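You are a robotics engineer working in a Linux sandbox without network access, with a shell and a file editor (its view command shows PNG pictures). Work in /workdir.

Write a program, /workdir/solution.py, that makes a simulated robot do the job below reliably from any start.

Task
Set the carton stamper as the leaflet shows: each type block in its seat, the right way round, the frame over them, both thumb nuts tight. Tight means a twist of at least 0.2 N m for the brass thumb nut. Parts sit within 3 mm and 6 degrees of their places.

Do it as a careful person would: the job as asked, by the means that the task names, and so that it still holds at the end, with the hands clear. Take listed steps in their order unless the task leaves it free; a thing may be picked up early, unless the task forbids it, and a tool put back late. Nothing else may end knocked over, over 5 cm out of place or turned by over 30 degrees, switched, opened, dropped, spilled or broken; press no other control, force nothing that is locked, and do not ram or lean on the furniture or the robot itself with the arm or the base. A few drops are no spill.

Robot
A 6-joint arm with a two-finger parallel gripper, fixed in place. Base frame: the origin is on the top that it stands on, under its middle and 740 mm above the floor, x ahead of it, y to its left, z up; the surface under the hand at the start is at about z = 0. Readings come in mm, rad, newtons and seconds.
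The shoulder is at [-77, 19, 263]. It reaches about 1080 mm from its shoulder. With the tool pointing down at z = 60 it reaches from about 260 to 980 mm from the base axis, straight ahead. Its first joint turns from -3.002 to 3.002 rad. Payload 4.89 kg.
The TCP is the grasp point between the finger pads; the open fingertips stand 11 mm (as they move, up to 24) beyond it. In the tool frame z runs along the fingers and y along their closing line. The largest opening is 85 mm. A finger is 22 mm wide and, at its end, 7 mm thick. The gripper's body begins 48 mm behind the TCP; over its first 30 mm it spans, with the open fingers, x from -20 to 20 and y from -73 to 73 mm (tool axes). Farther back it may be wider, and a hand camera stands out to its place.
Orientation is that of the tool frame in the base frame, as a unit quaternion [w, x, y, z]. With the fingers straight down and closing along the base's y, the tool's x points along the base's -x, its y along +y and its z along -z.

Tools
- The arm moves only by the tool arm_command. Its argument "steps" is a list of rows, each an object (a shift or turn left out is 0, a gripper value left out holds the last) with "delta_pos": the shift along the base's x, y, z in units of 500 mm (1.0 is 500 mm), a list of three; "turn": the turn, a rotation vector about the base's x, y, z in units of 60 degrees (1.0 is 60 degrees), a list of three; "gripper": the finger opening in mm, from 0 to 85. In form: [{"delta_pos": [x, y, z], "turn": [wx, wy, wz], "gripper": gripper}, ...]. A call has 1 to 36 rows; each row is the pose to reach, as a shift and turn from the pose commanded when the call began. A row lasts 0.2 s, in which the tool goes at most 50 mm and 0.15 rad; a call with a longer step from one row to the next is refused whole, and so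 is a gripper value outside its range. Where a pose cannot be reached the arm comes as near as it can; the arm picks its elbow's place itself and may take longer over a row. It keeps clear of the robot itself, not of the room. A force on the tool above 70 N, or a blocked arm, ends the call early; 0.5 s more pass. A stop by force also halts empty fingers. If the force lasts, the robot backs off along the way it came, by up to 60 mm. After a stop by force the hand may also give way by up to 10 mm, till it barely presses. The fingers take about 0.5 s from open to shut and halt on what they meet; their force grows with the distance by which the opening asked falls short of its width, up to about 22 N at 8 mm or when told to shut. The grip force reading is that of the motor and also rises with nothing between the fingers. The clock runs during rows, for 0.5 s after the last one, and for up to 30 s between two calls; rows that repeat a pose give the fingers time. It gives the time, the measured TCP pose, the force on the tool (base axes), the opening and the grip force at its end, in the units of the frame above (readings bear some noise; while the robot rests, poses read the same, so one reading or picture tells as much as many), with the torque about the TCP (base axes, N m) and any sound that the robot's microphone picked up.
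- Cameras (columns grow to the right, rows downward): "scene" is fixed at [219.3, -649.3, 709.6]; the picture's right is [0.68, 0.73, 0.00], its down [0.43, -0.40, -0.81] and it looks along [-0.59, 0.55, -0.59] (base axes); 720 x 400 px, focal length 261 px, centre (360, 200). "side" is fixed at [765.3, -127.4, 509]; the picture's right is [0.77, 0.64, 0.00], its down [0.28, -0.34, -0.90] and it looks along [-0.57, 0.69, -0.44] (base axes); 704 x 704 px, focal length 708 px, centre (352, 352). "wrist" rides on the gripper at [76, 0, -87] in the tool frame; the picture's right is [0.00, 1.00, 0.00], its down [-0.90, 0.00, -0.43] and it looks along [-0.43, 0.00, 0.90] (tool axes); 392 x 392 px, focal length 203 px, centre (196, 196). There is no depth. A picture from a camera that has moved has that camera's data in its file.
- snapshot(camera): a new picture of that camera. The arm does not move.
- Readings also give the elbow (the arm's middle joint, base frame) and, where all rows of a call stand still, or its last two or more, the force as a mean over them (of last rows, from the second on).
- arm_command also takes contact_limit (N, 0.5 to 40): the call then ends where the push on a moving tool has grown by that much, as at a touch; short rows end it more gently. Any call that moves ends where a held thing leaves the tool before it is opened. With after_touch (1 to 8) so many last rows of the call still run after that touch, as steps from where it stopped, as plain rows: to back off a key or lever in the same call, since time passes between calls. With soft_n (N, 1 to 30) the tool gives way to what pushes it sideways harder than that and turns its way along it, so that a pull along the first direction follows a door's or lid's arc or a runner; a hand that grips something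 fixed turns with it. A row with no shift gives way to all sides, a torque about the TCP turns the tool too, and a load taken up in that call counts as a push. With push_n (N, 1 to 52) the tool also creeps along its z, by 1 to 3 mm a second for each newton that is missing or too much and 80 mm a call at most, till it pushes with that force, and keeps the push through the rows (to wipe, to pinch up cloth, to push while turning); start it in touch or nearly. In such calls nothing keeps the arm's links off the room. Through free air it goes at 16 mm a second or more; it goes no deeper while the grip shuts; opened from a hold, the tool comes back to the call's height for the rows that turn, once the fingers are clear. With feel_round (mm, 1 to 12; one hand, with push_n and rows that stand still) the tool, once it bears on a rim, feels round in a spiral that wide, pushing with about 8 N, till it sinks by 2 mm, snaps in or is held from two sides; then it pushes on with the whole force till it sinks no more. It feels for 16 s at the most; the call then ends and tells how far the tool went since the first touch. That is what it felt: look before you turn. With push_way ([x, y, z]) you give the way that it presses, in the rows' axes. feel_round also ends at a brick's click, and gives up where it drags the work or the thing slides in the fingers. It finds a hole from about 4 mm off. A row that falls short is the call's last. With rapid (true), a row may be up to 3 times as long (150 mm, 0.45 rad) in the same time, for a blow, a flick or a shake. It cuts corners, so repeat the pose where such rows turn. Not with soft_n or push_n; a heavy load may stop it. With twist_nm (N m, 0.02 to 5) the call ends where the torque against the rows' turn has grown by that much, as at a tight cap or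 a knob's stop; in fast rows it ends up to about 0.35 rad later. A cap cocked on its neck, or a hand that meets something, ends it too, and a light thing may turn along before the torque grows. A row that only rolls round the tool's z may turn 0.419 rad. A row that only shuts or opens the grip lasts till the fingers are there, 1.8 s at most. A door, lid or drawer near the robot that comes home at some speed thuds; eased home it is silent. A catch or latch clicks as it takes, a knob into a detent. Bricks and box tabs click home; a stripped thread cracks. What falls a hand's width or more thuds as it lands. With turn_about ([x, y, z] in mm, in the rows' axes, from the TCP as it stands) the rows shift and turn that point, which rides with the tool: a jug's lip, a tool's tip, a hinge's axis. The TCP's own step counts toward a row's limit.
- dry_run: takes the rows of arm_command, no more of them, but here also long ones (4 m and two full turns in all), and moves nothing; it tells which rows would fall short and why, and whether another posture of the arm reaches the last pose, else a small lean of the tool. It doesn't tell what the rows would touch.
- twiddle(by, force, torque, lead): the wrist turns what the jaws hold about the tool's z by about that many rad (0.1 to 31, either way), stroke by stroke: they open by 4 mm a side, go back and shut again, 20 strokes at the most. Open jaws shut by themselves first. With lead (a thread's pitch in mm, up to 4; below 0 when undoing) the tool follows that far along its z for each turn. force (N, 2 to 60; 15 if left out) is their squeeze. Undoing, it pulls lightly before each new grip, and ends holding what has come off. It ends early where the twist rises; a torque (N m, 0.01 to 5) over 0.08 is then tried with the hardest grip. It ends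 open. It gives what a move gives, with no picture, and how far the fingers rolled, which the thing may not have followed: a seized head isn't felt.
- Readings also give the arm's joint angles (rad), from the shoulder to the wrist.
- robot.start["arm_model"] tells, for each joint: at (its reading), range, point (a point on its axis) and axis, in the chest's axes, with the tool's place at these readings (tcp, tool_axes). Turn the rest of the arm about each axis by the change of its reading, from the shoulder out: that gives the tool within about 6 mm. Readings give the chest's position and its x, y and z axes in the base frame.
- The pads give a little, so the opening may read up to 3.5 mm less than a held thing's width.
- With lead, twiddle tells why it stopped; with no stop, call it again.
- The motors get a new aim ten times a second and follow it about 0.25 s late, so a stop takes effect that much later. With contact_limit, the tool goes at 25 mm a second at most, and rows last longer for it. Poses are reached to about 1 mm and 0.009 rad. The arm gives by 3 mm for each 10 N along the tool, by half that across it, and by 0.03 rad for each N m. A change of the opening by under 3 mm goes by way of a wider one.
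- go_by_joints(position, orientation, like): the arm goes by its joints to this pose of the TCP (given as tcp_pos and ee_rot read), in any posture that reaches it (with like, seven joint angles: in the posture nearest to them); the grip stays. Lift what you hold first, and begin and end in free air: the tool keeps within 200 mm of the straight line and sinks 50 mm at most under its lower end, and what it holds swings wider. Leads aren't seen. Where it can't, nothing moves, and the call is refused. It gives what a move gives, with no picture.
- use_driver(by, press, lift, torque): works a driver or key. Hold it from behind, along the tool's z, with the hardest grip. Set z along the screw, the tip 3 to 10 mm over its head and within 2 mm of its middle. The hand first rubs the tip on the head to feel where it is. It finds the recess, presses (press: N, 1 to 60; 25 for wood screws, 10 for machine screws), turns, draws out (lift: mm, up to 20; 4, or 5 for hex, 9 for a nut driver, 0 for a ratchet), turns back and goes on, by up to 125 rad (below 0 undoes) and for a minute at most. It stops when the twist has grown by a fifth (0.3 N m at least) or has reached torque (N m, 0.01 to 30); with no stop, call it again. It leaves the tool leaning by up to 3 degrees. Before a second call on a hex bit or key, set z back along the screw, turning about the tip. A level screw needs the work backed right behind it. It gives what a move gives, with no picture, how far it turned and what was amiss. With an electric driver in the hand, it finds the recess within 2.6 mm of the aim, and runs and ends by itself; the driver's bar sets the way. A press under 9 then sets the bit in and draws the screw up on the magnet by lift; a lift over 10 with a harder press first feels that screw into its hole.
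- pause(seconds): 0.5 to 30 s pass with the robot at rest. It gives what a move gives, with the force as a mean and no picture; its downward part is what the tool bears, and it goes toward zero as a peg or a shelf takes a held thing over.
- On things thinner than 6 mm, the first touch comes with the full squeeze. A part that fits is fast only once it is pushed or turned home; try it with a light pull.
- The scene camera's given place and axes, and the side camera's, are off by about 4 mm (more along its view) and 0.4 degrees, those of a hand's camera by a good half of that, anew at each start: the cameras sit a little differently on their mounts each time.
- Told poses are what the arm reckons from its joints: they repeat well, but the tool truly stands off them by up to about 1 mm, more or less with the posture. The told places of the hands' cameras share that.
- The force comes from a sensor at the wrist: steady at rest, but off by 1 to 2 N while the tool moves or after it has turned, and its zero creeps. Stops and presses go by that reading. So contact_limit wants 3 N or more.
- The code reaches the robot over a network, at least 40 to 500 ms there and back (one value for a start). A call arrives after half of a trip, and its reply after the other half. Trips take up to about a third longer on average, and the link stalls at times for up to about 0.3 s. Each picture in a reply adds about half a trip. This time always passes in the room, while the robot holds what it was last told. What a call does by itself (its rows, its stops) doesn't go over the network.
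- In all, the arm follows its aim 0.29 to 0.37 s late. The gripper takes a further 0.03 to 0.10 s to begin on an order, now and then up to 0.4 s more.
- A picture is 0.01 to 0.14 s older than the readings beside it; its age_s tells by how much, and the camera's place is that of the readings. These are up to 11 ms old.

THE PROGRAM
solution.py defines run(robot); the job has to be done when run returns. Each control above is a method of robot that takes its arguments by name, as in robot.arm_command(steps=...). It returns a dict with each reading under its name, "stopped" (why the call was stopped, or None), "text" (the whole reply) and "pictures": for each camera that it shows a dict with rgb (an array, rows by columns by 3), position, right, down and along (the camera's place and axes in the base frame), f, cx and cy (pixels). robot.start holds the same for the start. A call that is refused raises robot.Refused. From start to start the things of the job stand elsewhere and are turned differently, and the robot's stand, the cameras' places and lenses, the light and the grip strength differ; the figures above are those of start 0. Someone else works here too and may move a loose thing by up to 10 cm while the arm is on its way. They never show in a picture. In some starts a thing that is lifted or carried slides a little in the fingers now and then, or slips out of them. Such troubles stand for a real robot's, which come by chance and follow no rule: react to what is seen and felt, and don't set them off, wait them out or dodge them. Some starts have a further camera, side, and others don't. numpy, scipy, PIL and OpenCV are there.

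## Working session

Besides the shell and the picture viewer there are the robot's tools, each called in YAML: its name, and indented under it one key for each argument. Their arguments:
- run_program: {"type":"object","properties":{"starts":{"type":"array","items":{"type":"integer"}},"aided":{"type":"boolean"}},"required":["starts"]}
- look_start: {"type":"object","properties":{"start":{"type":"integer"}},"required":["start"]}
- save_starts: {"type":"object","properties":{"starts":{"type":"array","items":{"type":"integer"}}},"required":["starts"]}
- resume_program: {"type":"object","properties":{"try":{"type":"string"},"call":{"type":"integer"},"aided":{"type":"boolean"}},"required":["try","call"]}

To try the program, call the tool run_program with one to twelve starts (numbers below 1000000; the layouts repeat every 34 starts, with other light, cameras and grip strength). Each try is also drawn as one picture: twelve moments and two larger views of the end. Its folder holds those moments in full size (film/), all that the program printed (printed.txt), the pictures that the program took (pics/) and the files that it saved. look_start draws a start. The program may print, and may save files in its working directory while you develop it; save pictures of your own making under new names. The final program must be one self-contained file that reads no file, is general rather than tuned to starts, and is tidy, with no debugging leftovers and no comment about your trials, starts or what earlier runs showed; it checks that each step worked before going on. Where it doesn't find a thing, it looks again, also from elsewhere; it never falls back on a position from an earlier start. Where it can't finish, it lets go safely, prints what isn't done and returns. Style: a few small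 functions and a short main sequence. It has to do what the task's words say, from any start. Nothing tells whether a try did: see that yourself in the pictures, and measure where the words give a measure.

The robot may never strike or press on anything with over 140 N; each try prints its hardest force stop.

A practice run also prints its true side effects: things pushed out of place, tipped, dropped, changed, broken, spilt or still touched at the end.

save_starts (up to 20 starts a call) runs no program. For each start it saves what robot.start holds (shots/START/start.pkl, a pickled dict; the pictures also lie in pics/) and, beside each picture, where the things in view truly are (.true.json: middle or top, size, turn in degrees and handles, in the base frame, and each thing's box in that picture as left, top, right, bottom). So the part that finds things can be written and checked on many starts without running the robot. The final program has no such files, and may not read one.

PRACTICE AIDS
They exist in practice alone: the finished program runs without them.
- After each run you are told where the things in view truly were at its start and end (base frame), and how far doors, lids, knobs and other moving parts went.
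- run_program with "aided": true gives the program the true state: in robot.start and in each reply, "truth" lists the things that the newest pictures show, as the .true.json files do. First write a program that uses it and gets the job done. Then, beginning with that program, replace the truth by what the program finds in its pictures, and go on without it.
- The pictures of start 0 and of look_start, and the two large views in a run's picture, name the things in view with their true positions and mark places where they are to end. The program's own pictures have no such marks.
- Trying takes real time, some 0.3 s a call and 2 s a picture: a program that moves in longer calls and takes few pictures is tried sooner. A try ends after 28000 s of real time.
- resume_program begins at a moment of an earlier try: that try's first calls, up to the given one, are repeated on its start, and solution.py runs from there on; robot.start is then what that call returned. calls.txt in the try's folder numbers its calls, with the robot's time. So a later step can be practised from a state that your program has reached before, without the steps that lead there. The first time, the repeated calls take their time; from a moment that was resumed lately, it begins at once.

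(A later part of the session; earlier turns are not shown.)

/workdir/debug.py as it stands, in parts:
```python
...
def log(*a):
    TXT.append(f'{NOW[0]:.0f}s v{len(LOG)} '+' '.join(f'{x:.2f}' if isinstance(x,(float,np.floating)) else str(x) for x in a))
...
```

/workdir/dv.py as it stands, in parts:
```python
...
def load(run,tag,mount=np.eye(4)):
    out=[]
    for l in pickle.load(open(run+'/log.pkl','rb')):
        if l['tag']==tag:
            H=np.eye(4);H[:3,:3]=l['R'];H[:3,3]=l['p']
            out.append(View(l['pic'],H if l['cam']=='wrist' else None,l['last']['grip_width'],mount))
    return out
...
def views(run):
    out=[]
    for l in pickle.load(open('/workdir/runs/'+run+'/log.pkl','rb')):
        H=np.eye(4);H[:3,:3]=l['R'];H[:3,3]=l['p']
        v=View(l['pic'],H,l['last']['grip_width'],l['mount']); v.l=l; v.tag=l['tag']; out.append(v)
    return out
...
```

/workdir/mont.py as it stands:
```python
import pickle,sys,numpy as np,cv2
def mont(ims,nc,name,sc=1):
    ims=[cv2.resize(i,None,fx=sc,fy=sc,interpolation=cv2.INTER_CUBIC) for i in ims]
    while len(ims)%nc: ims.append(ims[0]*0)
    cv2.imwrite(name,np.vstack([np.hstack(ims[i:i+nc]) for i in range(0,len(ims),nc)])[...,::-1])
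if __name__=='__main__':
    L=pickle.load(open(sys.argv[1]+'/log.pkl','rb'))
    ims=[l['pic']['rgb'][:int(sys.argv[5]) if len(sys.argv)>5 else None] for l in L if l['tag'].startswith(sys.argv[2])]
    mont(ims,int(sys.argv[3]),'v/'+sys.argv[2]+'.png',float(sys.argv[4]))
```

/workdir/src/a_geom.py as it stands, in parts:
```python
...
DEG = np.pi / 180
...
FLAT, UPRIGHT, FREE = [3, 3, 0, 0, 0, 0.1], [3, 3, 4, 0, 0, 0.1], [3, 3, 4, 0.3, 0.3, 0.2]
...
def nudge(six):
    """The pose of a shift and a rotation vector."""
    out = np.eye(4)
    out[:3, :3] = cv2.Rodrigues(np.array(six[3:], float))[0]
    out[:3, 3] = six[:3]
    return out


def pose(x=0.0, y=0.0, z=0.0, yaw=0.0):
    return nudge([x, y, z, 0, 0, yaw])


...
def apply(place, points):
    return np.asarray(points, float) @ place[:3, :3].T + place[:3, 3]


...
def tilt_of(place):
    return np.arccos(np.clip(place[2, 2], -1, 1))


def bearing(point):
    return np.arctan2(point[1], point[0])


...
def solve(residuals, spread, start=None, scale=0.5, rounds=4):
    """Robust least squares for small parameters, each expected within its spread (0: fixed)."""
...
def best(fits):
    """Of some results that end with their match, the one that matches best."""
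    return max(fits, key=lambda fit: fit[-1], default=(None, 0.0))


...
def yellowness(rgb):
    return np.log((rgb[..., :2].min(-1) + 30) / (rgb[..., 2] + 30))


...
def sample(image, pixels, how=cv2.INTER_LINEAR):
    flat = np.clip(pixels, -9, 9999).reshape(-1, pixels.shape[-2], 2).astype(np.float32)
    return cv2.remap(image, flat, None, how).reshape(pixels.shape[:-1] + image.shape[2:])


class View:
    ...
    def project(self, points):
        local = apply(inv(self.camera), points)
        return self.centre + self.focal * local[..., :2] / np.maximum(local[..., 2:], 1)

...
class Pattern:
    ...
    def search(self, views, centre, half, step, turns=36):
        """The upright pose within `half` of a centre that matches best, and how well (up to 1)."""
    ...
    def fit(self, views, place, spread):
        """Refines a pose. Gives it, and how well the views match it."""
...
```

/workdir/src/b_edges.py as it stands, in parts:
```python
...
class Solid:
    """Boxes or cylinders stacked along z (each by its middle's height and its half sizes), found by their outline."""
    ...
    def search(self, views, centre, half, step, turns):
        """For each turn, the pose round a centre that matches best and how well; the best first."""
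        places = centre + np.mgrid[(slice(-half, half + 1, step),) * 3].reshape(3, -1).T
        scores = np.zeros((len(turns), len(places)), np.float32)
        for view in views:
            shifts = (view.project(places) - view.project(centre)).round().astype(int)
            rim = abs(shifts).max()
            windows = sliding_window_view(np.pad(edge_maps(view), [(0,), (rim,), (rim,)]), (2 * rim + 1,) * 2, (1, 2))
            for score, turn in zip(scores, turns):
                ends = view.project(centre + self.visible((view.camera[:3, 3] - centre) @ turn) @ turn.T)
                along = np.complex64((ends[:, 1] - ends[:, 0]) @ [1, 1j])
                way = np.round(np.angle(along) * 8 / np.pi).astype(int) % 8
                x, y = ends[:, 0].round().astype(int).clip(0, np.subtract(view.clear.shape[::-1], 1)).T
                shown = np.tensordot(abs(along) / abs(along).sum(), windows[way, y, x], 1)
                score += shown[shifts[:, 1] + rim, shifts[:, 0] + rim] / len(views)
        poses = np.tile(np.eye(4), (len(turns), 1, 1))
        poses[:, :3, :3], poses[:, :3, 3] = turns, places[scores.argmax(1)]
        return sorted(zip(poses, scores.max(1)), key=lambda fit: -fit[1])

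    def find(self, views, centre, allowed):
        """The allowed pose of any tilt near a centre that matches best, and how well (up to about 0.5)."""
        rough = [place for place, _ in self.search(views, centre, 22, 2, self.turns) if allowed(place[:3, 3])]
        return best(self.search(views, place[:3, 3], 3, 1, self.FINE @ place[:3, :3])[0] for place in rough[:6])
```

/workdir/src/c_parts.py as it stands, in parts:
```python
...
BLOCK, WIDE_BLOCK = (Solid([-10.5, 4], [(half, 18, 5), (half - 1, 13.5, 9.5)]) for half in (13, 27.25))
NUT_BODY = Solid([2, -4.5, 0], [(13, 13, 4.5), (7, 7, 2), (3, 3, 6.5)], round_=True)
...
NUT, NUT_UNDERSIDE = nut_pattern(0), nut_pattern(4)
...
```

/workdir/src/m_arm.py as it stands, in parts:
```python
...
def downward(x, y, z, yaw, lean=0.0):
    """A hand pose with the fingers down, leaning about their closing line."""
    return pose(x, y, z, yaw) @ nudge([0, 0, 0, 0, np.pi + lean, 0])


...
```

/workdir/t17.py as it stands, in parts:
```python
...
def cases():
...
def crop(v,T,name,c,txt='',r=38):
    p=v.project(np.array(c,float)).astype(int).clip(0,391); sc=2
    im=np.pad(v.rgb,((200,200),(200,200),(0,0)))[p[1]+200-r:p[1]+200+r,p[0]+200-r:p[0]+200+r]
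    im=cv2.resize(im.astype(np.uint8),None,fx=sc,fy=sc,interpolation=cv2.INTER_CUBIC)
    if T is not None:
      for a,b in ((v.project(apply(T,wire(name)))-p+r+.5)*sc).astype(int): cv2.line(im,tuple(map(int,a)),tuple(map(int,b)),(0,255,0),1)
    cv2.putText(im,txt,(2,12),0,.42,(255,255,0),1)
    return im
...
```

View /workdir/runs/022_start26/film.png

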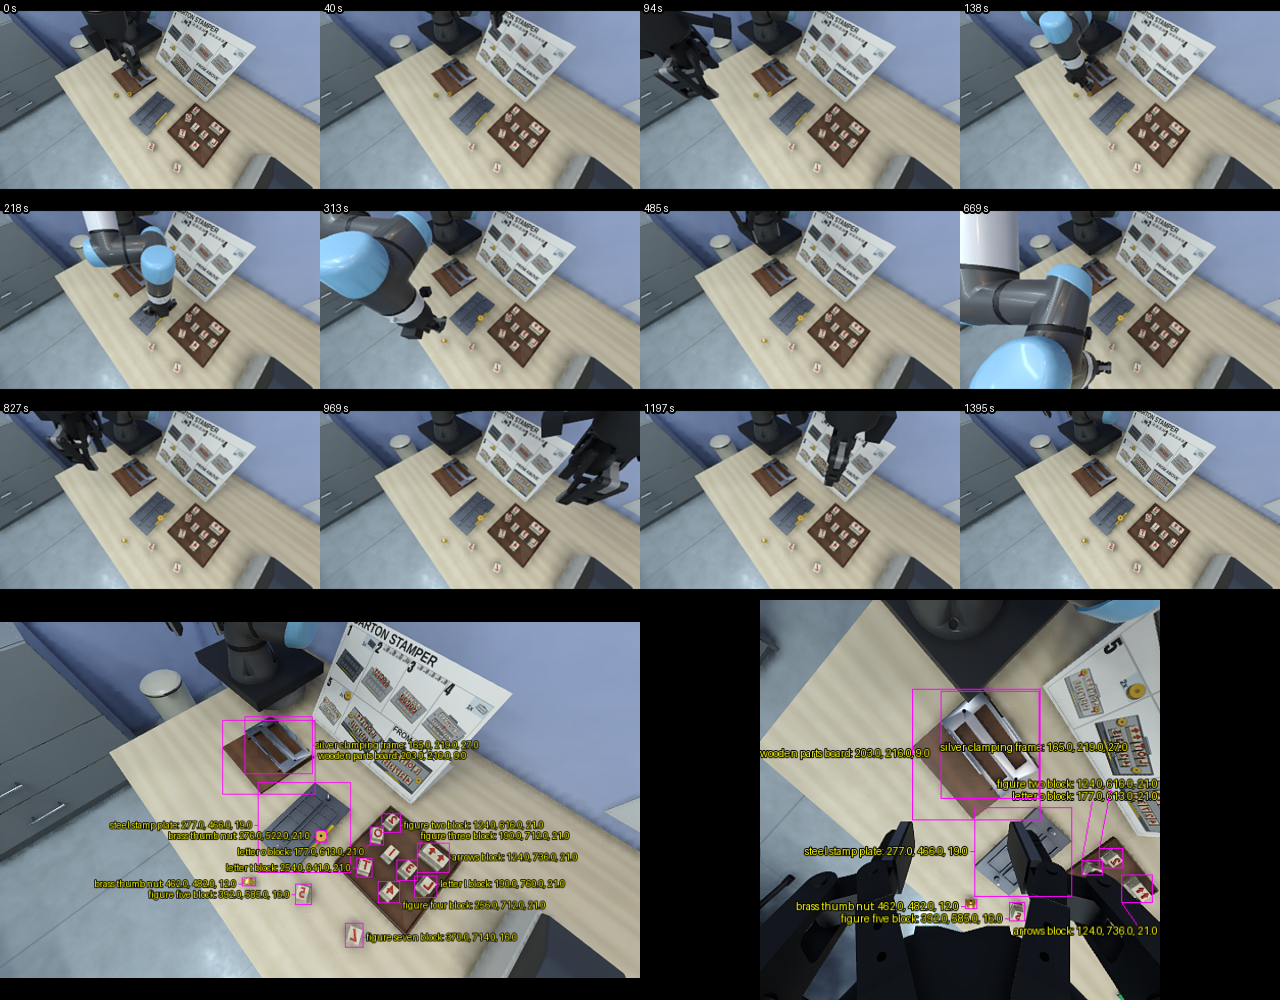

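```bash
cd /workdir && cat > t21.py <<'E'
from dv import *
import os,collections
def elbow(place):
    c=apply(place,[0,0,-242])-[60,0,263]
    out=np.sqrt(max(0,c[0]**2+c[1]**2-134**2))-100; d=np.hypot(out,c[2])
    a=np.arctan2(c[2],out)+np.arccos(np.clip((d*d+425**2-392**2)/(2*d*425),-1,1))
    th=bearing(c)-np.arcsin(min(1,134/norm(c[:2])))
    return -425*np.cos(a),th
for r in sorted(os.listdir('runs')):
    if r>='015' and os.path.exists(f'runs/{r}/log.pkl') and r[:3] in('015','017','022'):
        D=collections.defaultdict(list)
        for l in pickle.load(open(f'runs/{r}/log.pkl','rb')):
            H=np.eye(4);H[:3,:3]=l['R'];H[:3,3]=l['p']; D[l['tag']].append(elbow(H))
        print(r,{k:(round(max(v)[0]),round(max(v)[1]/DEG)) for k,v in D.items() if max(v)[0]>120})
p=l['plate'] if 0 else views('022_start26')[30].l['plate']
for shift,out,h in ((0, 170, 340), (25, 230, 360), (-25, 120, 350)):
    print([(round(e[0]),round(e[1]/DEG)) for t in (-140,85,140) for e in [elbow(pose(*p[:2,3],0,bearing(p[:3,3])+(t+shift)*DEG)@downward(out,0,h,0))]])
S=[pickle.load(open(f'shots/{s}/start.pkl','rb')) for s in range(34)]
print(S[0]['arm_model']); print(sorted({tuple(np.round(s['chest position'])) for s in S}))
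E
python3 t21.py | cut -c1-1500
```

```text
015_start0 {}
015_start14 {}
015_start22 {}
015_start24 {'surveys': (126, 21)}
015_start33 {}
015_start6 {}
017_start11 {}
017_start14 {}
017_start24 {}
017_start6 {}
022_start26 {'surveys': (122, 30)}
022_start8 {'surveys': (125, 27), 'ring_near': (171, 18)}
[(121, 30), (-75, 68), (89, 63)]
[(62, 21), (-8, 76), (212, 55)]
[(111, 42), (-94, 61), (12, 63)]
{'at': [1.43693, -0.0466, 0.0, 1.86436, 1.81846, 1.5708, 1.43676], 'range': [[-2.96706, 2.96706], [-1.65806, 1.95477], [0.0, 0.0], [0.03491, 2.86234], [-1.15192, 4.76475], [-2.96706, 2.96706], [-3.05433, 3.05433]], 'point': [[60.0, 0.0, 0.0], [-76.8, 18.4, 0.0], [-76.8, 18.4, 0.0], [50.4, -18.7, 424.6], [101.1, 358.0, 328.8], [-24.7, 375.0, 328.8], [-11.4, 474.1, 228.9]], 'axis': [[0.0, 0.0, 1.0], [-0.9911, 0.1335, 0.0], [0.0, 0.0, 0.0], [-0.9911, 0.1335, 0.0], [0.9911, -0.1335, 0.0], [-0.1335, -0.9911, -0.0008], [0.0, 0.0009, -1.0]], 'slides': [False, False, False, False, False, False, False], 'tcp': [-11.4, 474.3, 86.8], 'tool_axes': [[-1.0, -0.0001, 0.0], [-0.0001, 1.0, 0.0009], [0.0, 0.0009, -1.0]]}
[(np.float64(-1.0), np.float64(0.0), np.float64(263.0)), (np.float64(0.0), np.float64(0.0), np.float64(263.0))]
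```

```bash
cd /workdir && cat > t22.py <<'E'
from t17 import *
import sys
rng=np.random.default_rng(0); ims=[]
if sys.argv[1]=='n':
  for run in ('022_start8','022_start26'):
    A=views(run)
    for k in range(12):
        V=[v for v in A if v.l.get('name')==k and v.tag=='ring_near']
        if not V: continue
        t=V[0].l['t']; tc=np.array(t['centre']); t0=time.time()
        T,s=NUT_BODY.find(V,np.r_[tc[:2]+rng.uniform(-10,10,2),26],lambda p:True)
        f=NUT_BODY.search(V,T[:3,3],4,1,NUT_BODY.FINE@(T@nudge([0,0,0,np.pi,0,0]))[:3,:3])[0][1]
        print(k,len(V),t['tilt'],round(tilt_of(T)/DEG),(T[:3,3]-tc).round(),f'{s:.2f} flip {f:.2f} {time.time()-t0:.1f}s',flush=True)
        ims+=[cv2.resize(crop(v,None,'',tc,str(t['tilt']),20),None,fx=2,fy=2) for v in V[:2]]
  mont(ims,10,'v/a.png',1)
else:
  for i,c in enumerate(cases()):
    V=c['far'][::2]; tc=np.array(c['t']['centre']); S=WIDE_BLOCK if c['name']=='arrows' else BLOCK
    if norm(tc[:2]-c['drop'][:2])>70: continue
    T,s=S.find(V,np.r_[tc[:2]+rng.uniform(-10,10,2),33],lambda p:True)
    T2,s2=S.find(V,np.r_[tc[:2]+[32,10],33],lambda p:True)
    print(i,len(V),c['t']['tilt'],round(tilt_of(T)/DEG),(T[:3,3]-tc).round(),f'{s:.2f} off {s2:.2f}',flush=True)
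E
export OMP_NUM_THREADS=1 OPENBLAS_NUM_THREADS=1; python3 t22.py n > v/n.txt & python3 t22.py b > v/f.txt; wait; paste v/n.txt v/f.txt
```

```text
0 4 0 2 [1. 0. 0.] 0.51 flip 0.37 4.2s	0 4 17 17 [-0. -2. -1.] 0.40 off 0.31
1 4 36 34 [-0.  0.  1.] 0.46 flip 0.35 3.7s	1 4 93 96 [-0. -2.  0.] 0.42 off 0.30
2 4 0 6 [-1. -1.  0.] 0.49 flip 0.37 4.2s	2 3 93 94 [1. 0. 0.] 0.41 off 0.24
3 4 19 19 [0. 1. 0.] 0.47 flip 0.35 4.2s	3 4 170 172 [0. 1. 1.] 0.49 off 0.31
4 4 180 4 [-0. -0. -4.] 0.51 flip 0.47 4.2s	4 4 104 101 [-0.  1.  0.] 0.43 off 0.28
6 4 158 21 [-2.  0. -3.] 0.48 flip 0.47 3.1s	5 4 93 90 [-1.  0.  0.] 0.43 off 0.25
7 4 166 16 [-1. -0. -3.] 0.49 flip 0.45 4.3s	6 3 109 108 [0. 1. 1.] 0.47 off 0.37
8 4 180 4 [-0.  1. -4.] 0.52 flip 0.48 4.0s	7 4 63 62 [ 1. -0.  0.] 0.43 off 0.31
9 4 165 17 [ 1. -1. -5.] 0.47 flip 0.45 4.4s	8 4 104 105 [ 0. -0.  0.] 0.39 off 0.25
10 4 180 2 [ 1. -1. -4.] 0.53 flip 0.48 4.0s	9 4 78 82 [-2.  0.  0.] 0.44 off 0.26
11 4 158 21 [ 1. -2. -4.] 0.45 flip 0.43 4.0s	10 4 90 92 [-0.  0.  1.] 0.44 off 0.33
0 4 0 4 [0. 1. 0.] 0.52 flip 0.38 2.9s	11 3 104 105 [ 0. -0.  0.] 0.45 off 0.28
1 5 4 8 [ 0. -0.  1.] 0.47 flip 0.34 3.9s	12 4 93 94 [-1. -0.  0.] 0.40 off 0.25
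2 5 90 3 [ -2.   1. -11.] 0.45 flip 0.37 4.1s	15 4 104 105 [-0. -0.  0.] 0.39 off 0.26
	16 4 110 109 [1. 1. 1.] 0.48 off 0.37
	17 3 93 98 [-0. -2.  0.] 0.42 off 0.29
	18 4 101 102 [-0. -2.  1.] 0.43 off 0.29
	19 4 93 97 [-1. -1.  1.] 0.39 off 0.24
	20 4 103 105 [-0. -0.  0.] 0.46 off 0.29
```

View /workdir/v/a.png

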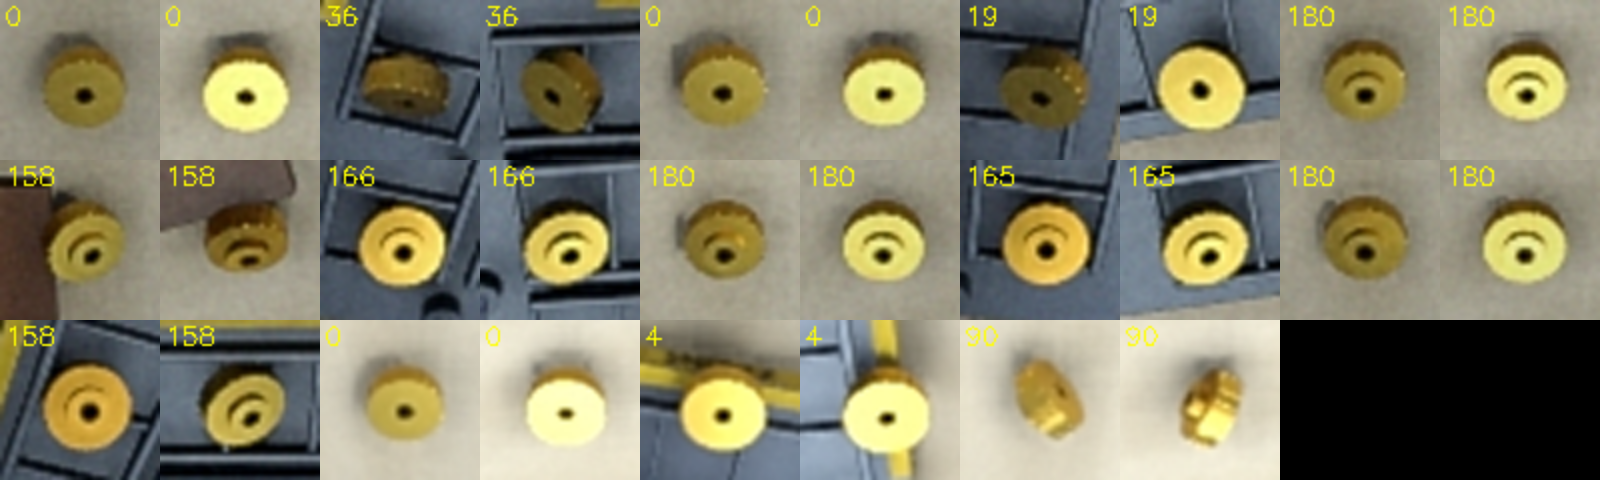

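```bash
cd /workdir && cat > t23.py <<'E'
from t17 import *
import sys,os
def brass2(rgb):
    yellow = yellowness(rgb)
    return np.float32(((yellow - np.percentile(yellow, 85)) / 0.25).clip(0, 1) * (rgb[..., 0] / 60 - 0.6).clip(0, 1))
RING=np.array([(np.cos(a), np.sin(a), 0) for a in np.arange(20) * np.pi / 10])
def draw_nut(view, top, corner, size):
    """How a nut would show in a square of a view: its head and its boss, less the mouth of its hole."""
    drawn = np.zeros((4 * size, 4 * size), np.uint8)
    mouth = 0 if (inv(top) @ view.camera)[2, 3] > 0 else -13
    for radius, heights, value in ((13, (0, -9), 255), (7, (-9, -13), 255), (3, (mouth,), 0)):
        pixels = view.project(apply(top, np.vstack([radius * RING + [0, 0, z] for z in heights])))
        cv2.fillConvexPoly(drawn, cv2.convexHull(np.int32(64 * (pixels - corner) + 24)), value, shift=4)
    return cv2.resize(drawn, (size, size), interpolation=cv2.INTER_AREA) / 255
def fit_nut(views, top, spread, size=56):
    corners = [view.project(apply(top, [0, 0, -5])).round() - size / 2 for view in views]
    window = np.dstack(np.indices((size, size))[::-1])
    shown = np.array([sample(brass2(view.rgb), window + corner) for view, corner in zip(views, corners)])
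    clear = np.array([sample(view.clear, window + corner) for view, corner in zip(views, corners)])
    def drawn(change):
        return np.array([draw_nut(view, top @ nudge(change), corner, size) for view, corner in zip(views, corners)])
    change = solve(lambda c: ndimage.gaussian_filter(clear*(drawn(c) - shown), (0, 1, 1)).ravel(), spread, scale=1, rounds=10)
    d=drawn(change); near=(ndimage.maximum_filter(d,(1,9,9))*clear>0.5)
    return top @ nudge(change), np.corrcoef(d[near], shown[near]+1e-6*np.random.rand(near.sum()))[0, 1]
ims=[]
runs=[r for r in sorted(os.listdir('runs')) if r[:3] in ('015','017','022') and os.path.exists(f'runs/{r}/log.pkl')]
runs=runs[-2:] if sys.argv[1]=='a' else runs[:-2]
for run in runs:
    A=views(run); G=[]
    if run[:3]=='022':
        G=[[v for v in A if v.l.get('name')==k and v.tag=='ring_near'][:3] for k in ((2,) if run[-2:]=='26' else (11,))]
    idx=[i for i,v in enumerate(A) if v.tag=='measure_nut']; G+=[[A[i] for i in idx[j:j+3]] for j in range(0,len(idx),3)][:12 if run[-2:]!='26' else 6]
    for V in G:
        ts=[t for v in V for t in v.l['truth'] or [] if 'nut' in t['name']]
        if not ts: continue
        t=min(ts,key=lambda t:norm(t['centre'][:2]-V[2].hand[:2,3])); tc=np.array(t['centre']); t0=time.time()
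        top = best(NUT.search(V, np.array([*tc[:2]+5, z]), 25, 1.0, 1) for z in range(12, 60, 4))[0]
        old=NUT.fit(V,top,UPRIGHT)[0]
        tilts = [(0, 0),(np.pi,0)] + [(t * np.cos(a), t * np.sin(a)) for a in np.arange(6) * 60 * DEG for t in (1.1,2.05)]
        R=[fit_nut(V, top @ nudge([0, 0, -4.5, *tilt, 0]) @ pose(z=4.5), [3,3,3,.3,.3,0]) for tilt in tilts]
        T,s=best(R); f=max(r[1] for r in R if r[0][:3,2]@T[:3,2]<.8); U=fit_nut(V,top,[3,3,3,0,0,0])[0]
        print(run[9:],t['tilt'],round(tilt_of(T)/DEG),(apply(T,[0,0,-6.5])-tc).round(1),f'{s:.2f}/{f:.2f} {time.time()-t0:.0f}s',(U-old)[:3,3].round(1) if t['tilt']<3 else '',flush=True)
        ims+=[cv2.resize(crop(v,None,'',tc,str(t['tilt']),28),None,fx=1,fy=1) for v in V[:2]]
        import copy; w=copy.copy(V[1]); w.rgb=np.dstack([brass2(w.rgb)*255]*3); ims+=[crop(w,None,'',tc,'',28)]
mont(ims,12,f'v/{sys.argv[1]}.png',1)
E
export OMP_NUM_THREADS=1 OPENBLAS_NUM_THREADS=1; python3 t23.py a > v/n.txt & python3 t23.py b > v/f.txt; wait; paste v/n.txt v/f.txt | head -34| tr -s ' '
```

```text
26 90 52 [-14.1 -17.8 31.5] 0.48/0.47 2s 	0 0 2 [0.4 0.3 1.1] 0.89/0.88 2s [-0. -0.1 1.6]
26 0 3 [-0.3 0.3 2.2] 0.87/0.84 2s [-0.1 -0. 1.6]	0 0 3 [-0.1 0.8 1.2] 0.96/0.92 2s [-0.2 0.1 1.4]
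26 0 4 [-0.1 0.4 1.2] 0.86/0.85 2s [-0.1 0.1 1.1]	0 16 5 [ 2.4 -1.2 -3.6] 0.90/0.89 2s 
26 0 12 [-0.7 1.2 -0.4] 0.85/0.83 2s [-0.1 0.1 0.4]	0 16 34 [0.2 0.8 4.2] 0.88/0.86 2s 
26 0 2 [-0.4 0.5 1.3] 0.92/0.91 2s [-0.2 0.1 1.3]	0 0 4 [-0.1 0.3 1.3] 0.91/0.89 2s [-0.1 -0. 1.4]
26 90 104 [-1.4 -0.7 5.9] 0.80/0.77 2s 	0 0 3 [ 0. -0.1 1. ] 0.96/0.93 2s [0. 0.1 1.4]
26 4 128 [-23. 9.2 -12.9] 0.52/0.51 2s 	22 15 33 [0.9 0.5 4.4] 0.89/0.87 2s 
8 158 39 [ 0.3 -0.9 0. ] 0.92/0.89 2s 	22 0 6 [0.3 0.3 1.8] 0.95/0.91 2s [-0. 0. 1.6]
8 0 1 [0.1 0.4 1.1] 0.94/0.90 2s [-0. 0.1 1.4]	22 0 3 [-0.1 0.4 1.5] 0.95/0.92 2s [0.1 0.1 1.6]
8 0 1 [0.7 0. 1.6] 0.95/0.90 2s [0. 0.1 1.4]	22 13 12 [0.4 0.9 1.8] 0.87/0.84 2s 
8 36 40 [0.8 0.6 0.2] 0.77/0.71 2s 	22 13 2 [1.4 0.3 2.4] 0.90/0.87 2s 
8 0 3 [ 0.1 -0. 1.3] 0.94/0.90 2s [ 0. -0. 1.3]	22 0 4 [ 0.3 -0.1 1.7] 0.96/0.91 2s [-0. 0. 1.8]
8 19 20 [ 0.2 -0.1 0.7] 0.92/0.87 2s 	22 0 7 [-0.8 -0.2 1.9] 0.95/0.92 2s [-0.1 0.1 1.7]
8 180 178 [0.4 0.1 1.5] 0.94/0.93 2s 	24 0 18 [0.7 0.3 4.3] 0.91/0.88 2s [0.2 0. 2.9]
8 0 14 [0.8 0.2 1.3] 0.94/0.91 2s [-0.1 -0. 0.9]	24 0 5 [0.6 0. 1.5] 0.96/0.92 2s [ 0.1 -0. 1.8]
8 180 178 [-0.2 0.5 1.4] 0.94/0.93 2s 	24 0 13 [-0.2 -0. 2.2] 0.91/0.87 2s [0.3 0.4 0.8]
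8 158 40 [-0.5 0.2 0.1] 0.89/0.86 2s 	24 0 2 [0.6 0.8 2. ] 0.94/0.90 2s [0. 0. 1.5]
8 166 31 [ 0.3 -0. 0.8] 0.90/0.86 2s 	24 0 2 [ 0.4 -0.4 1.7] 0.93/0.90 2s [ 0.1 -0.1 1.8]
8 180 178 [ 0.3 -0.4 1.7] 0.94/0.93 2s 	24 0 10 [ 0.1 -4.1 5.3] 0.89/0.87 2s [-0.3 4.8 -2.6]
8 165 30 [ 1.3 -0.5 0. ] 0.90/0.88 2s 	24 0 70 [ 30. -6.6 -23. ] 0.32/0.21 2s [0.8 7. 7.8]
	24 0 1 [ 0.2 -0.3 2.6] 0.92/0.89 2s [ 0.1 -0.1 2.2]
	24 0 4 [ 0.4 -0.3 2.1] 0.91/0.88 2s [ 0.1 -0.1 1.9]
	24 0 1 [ 0.5 -0.4 2.8] 0.93/0.89 2s [ 0.2 -0.1 2.3]
	24 0 2 [ 0.3 -0.4 2.3] 0.92/0.88 2s [ 0.1 -0.1 2.2]
	24 0 3 [-0.2 0.6 1.7] 0.95/0.92 2s [-0.1 0.1 1.5]
	33 0 4 [0.5 0.5 2.1] 0.93/0.89 2s [0.2 0. 2. ]
	33 0 4 [ 0.8 -0.6 2. ] 0.95/0.91 2s [ 0.1 -0. 1.9]
	33 0 7 [-0.5 -0.3 1.9] 0.95/0.91 2s [-0.1 0.1 1.5]
	33 0 6 [0.5 0.6 0.8] 0.95/0.93 2s [-0.1 -0.1 1.3]
	33 0 3 [ 0.3 -0.2 1.9] 0.95/0.91 2s [ 0.1 -0.1 1.9]
	33 0 4 [0.3 0.1 1.8] 0.94/0.90 2s [0.1 0. 1.9]
	24 0 21 [0.6 0.2 4.4] 0.91/0.89 2s [0.2 0. 2.8]
	24 0 5 [ 0.5 -0.3 1.9] 0.95/0.93 2s [0. 0. 2.]
	24 0 4 [ 0.3 -0.9 1.7] 0.96/0.92 2s [0.1 0. 1.7]
```

View /workdir/v/a.png

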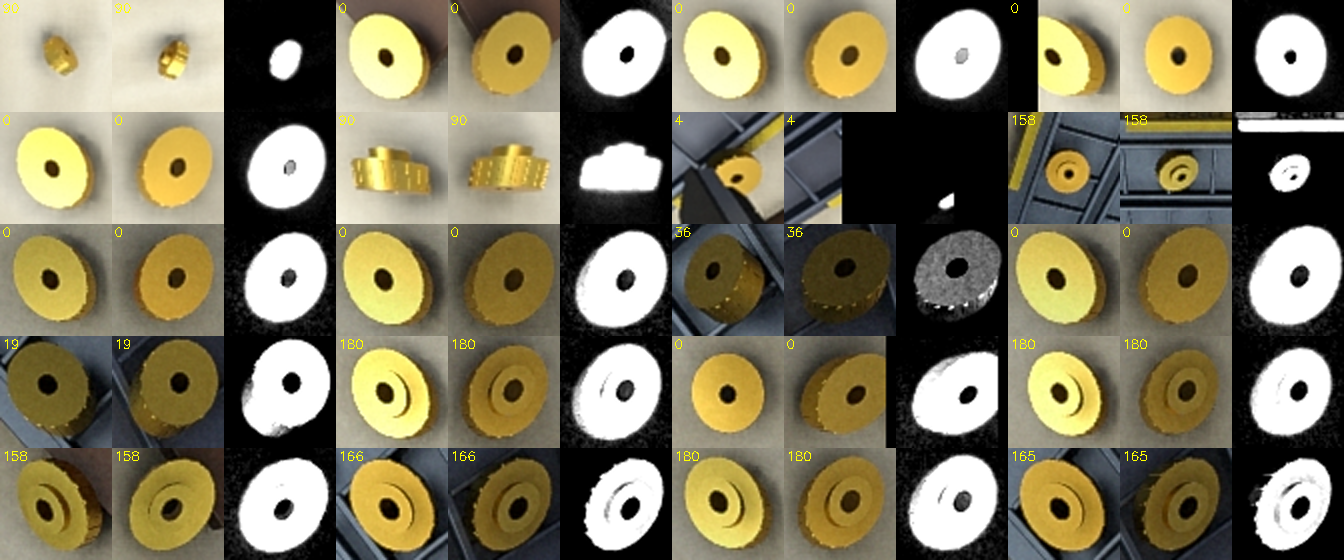

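```bash
cd /workdir && cat > t24.py <<'E'
from t17 import *
import sys,os,inspect
src=open('src/b_edges.py').read().replace("abs(along) / abs(along).sum(), windows[way, y, x], 1)","abs(along) / abs(along).mean()/60, windows[way, y, x]-0.15, 1)").replace("centre, 22, 2,","centre, 12, 1.5,")
exec(src)
NB=Solid([2, -4.5, 0], [(13, 13, 4.5), (7, 7, 2), (3, 3, 6.5)], round_=True)
runs=[r for r in sorted(os.listdir('runs')) if r[:3] in ('015','017','022') and os.path.exists(f'runs/{r}/log.pkl')]
runs=runs[-2:] if sys.argv[1]=='a' else runs[:-2]
for run in runs:
    A=views(run); G=[]
    idx=[i for i,v in enumerate(A) if v.tag=='measure_nut']; G+=[[A[i] for i in idx[j:j+3]] for j in range(0,len(idx),3)][:12 if run[-2:]!='26' else 6]
    for V in G:
        ts=[t for v in V for t in v.l['truth'] or [] if 'nut' in t['name']]
        if not ts: continue
        t=min(ts,key=lambda t:norm(t['centre'][:2]-V[2].hand[:2,3])); tc=np.array(t['centre']); t0=time.time()
        top = best(NUT.search(V, np.array([*tc[:2]+5, z]), 25, 1.0, 1) for z in range(8, 60, 4))[0]
        up=NUT.fit(V,top,UPRIGHT)[0]
        tilts = [(0, 0)] + [(0.6 * np.cos(a), 0.6 * np.sin(a)) for a in np.arange(6) * 60 * DEG]
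        R=[best(P.fit(V, up @ nudge([0, 0, -4, *tilt, 0]) @ pose(z=4), FREE) for tilt in tilts) for P in (NUT,NUT_UNDERSIDE)]
        T,s=NB.find(V,top[:3,3]-[0,0,6],lambda p:True)
        f=NB.search(V,apply(T,[0,0,4]),3,1,NB.FINE@(T@nudge([0,0,0,np.pi,0,0]))[:3,:3])[0][1]
        print(run[9:],t['tilt'],'|',[(round(tilt_of(a)/DEG),round(float(b),3)) for a,b in R],'|',round(tilt_of(T)/DEG),(T[:3,3]-tc).round(),f'{s:.2f}/{f:.2f}',flush=True)
E
export OMP_NUM_THREADS=1 OPENBLAS_NUM_THREADS=1; python3 t24.py a > v/n.txt & python3 t24.py b > v/f.txt; wait; paste v/n.txt v/f.txt | head -27| tr -s ' '
```

```text
26 0 | [(1, 0.902), (0, 0.89)] | 3 [0. 0. 2.] 0.26/0.19	0 0 | [(2, 0.938), (2, 0.927)] | 3 [ 0. 0. -0.] 0.27/0.20
26 0 | [(2, 0.891), (1, 0.883)] | 4 [0. 0. 1.] 0.26/0.17	0 0 | [(1, 0.967), (1, 0.951)] | 4 [0. 0. 0.] 0.18/0.12
26 0 | [(18, 0.865), (15, 0.872)] | 3 [0. 0. 0.] 0.22/0.15	0 16 | [(15, 0.951), (3, 0.96)] | 73 [ -0. -0. -21.] 0.07/0.01
26 0 | [(1, 0.923), (1, 0.916)] | 5 [1. 0. 0.] 0.24/0.17	0 16 | [(12, 0.957), (11, 0.943)] | 13 [0. 1. 1.] 0.28/0.23
26 90 | [(51, 0.742), (51, 0.727)] | 172 [ -2. 0. -14.] 0.22/0.17	0 0 | [(2, 0.938), (1, 0.927)] | 3 [0. 0. 0.] 0.25/0.18
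26 4 | [(103, 0.499), (40, 0.339)] | 141 [-31. 0. -34.] 0.27/0.22	0 0 | [(2, 0.966), (2, 0.954)] | 8 [ 0. -0. 0.] 0.22/0.16
8 0 | [(1, 0.952), (2, 0.937)] | 3 [0. 0. 0.] 0.26/0.20	22 15 | [(13, 0.973), (12, 0.948)] | 16 [0. 1. 2.] 0.27/0.21
8 0 | [(1, 0.957), (1, 0.937)] | 1 [0. 0. 0.] 0.25/0.17	22 0 | [(1, 0.968), (2, 0.951)] | 4 [0. 1. 0.] 0.23/0.16
8 36 | [(34, 0.832), (18, 0.862)] | 82 [-13. -10. -10.] 0.25/0.19	22 0 | [(2, 0.97), (2, 0.956)] | 3 [0. 0. 0.] 0.23/0.15
8 0 | [(1, 0.956), (2, 0.936)] | 4 [0. 0. 0.] 0.25/0.18	22 13 | [(13, 0.95), (13, 0.915)] | 8 [ 4. -6. -11.] 0.04/-0.02
8 19 | [(11, 0.946), (9, 0.939)] | 17 [0. 0. 0.] 0.25/0.19	22 13 | [(10, 0.974), (8, 0.953)] | 13 [0. 1. 2.] 0.29/0.22
8 180 | [(1, 0.926), (1, 0.958)] | 177 [0. 0. 0.] 0.35/0.22	22 0 | [(1, 0.967), (2, 0.95)] | 2 [0. 0. 0.] 0.23/0.18
8 0 | [(11, 0.931), (9, 0.938)] | 93 [-8. -7. -7.] 0.15/0.08	22 0 | [(1, 0.973), (1, 0.957)] | 5 [-1. 0. 0.] 0.23/0.18
8 180 | [(1, 0.924), (0, 0.955)] | 176 [0. 1. 0.] 0.35/0.23	24 0 | [(2, 0.969), (2, 0.947)] | 4 [0. 0. 0.] 0.32/0.25
8 158 | [(19, 0.896), (21, 0.963)] | 157 [0. 0. 1.] 0.34/0.23	24 0 | [(0, 0.967), (1, 0.953)] | 0 [0. 0. 1.] 0.20/0.15
8 166 | [(12, 0.921), (13, 0.973)] | 168 [0. 1. 2.] 0.35/0.22	24 0 | [(9, 0.927), (16, 0.93)] | 55 [ -9. -11. -0.] 0.16/0.10
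8 180 | [(1, 0.926), (1, 0.96)] | 179 [ 0. -0. 0.] 0.35/0.22	24 0 | [(5, 0.944), (5, 0.931)] | 4 [0. 1. 1.] 0.27/0.19
8 165 | [(12, 0.926), (13, 0.977)] | 166 [1. 0. 0.] 0.37/0.23	24 0 | [(2, 0.948), (2, 0.934)] | 2 [ 0. -0. 1.] 0.26/0.20
	24 0 | [(11, 0.903), (17, 0.915)] | 61 [ 14. -25. -4.] 0.07/0.05
	24 0 | [(34, 0.08), (35, 0.04)] | 122 [ 14. -16. -42.] -0.03/-0.05
	24 0 | [(2, 0.951), (2, 0.939)] | 2 [0. 0. 2.] 0.31/0.25
	24 0 | [(2, 0.947), (2, 0.934)] | 4 [0. 0. 0.] 0.31/0.24
	24 0 | [(2, 0.952), (2, 0.939)] | 4 [0. 0. 2.] 0.31/0.24
	24 0 | [(2, 0.95), (2, 0.936)] | 4 [0. 0. 2.] 0.31/0.23
	24 0 | [(2, 0.968), (2, 0.952)] | 1 [0. 0. 1.] 0.22/0.15
	33 0 | [(4, 0.941), (5, 0.933)] | 1 [0. 1. 2.] 0.25/0.17
	33 0 | [(1, 0.947), (1, 0.936)] | 4 [ 1. -1. 1.] 0.21/0.14
```

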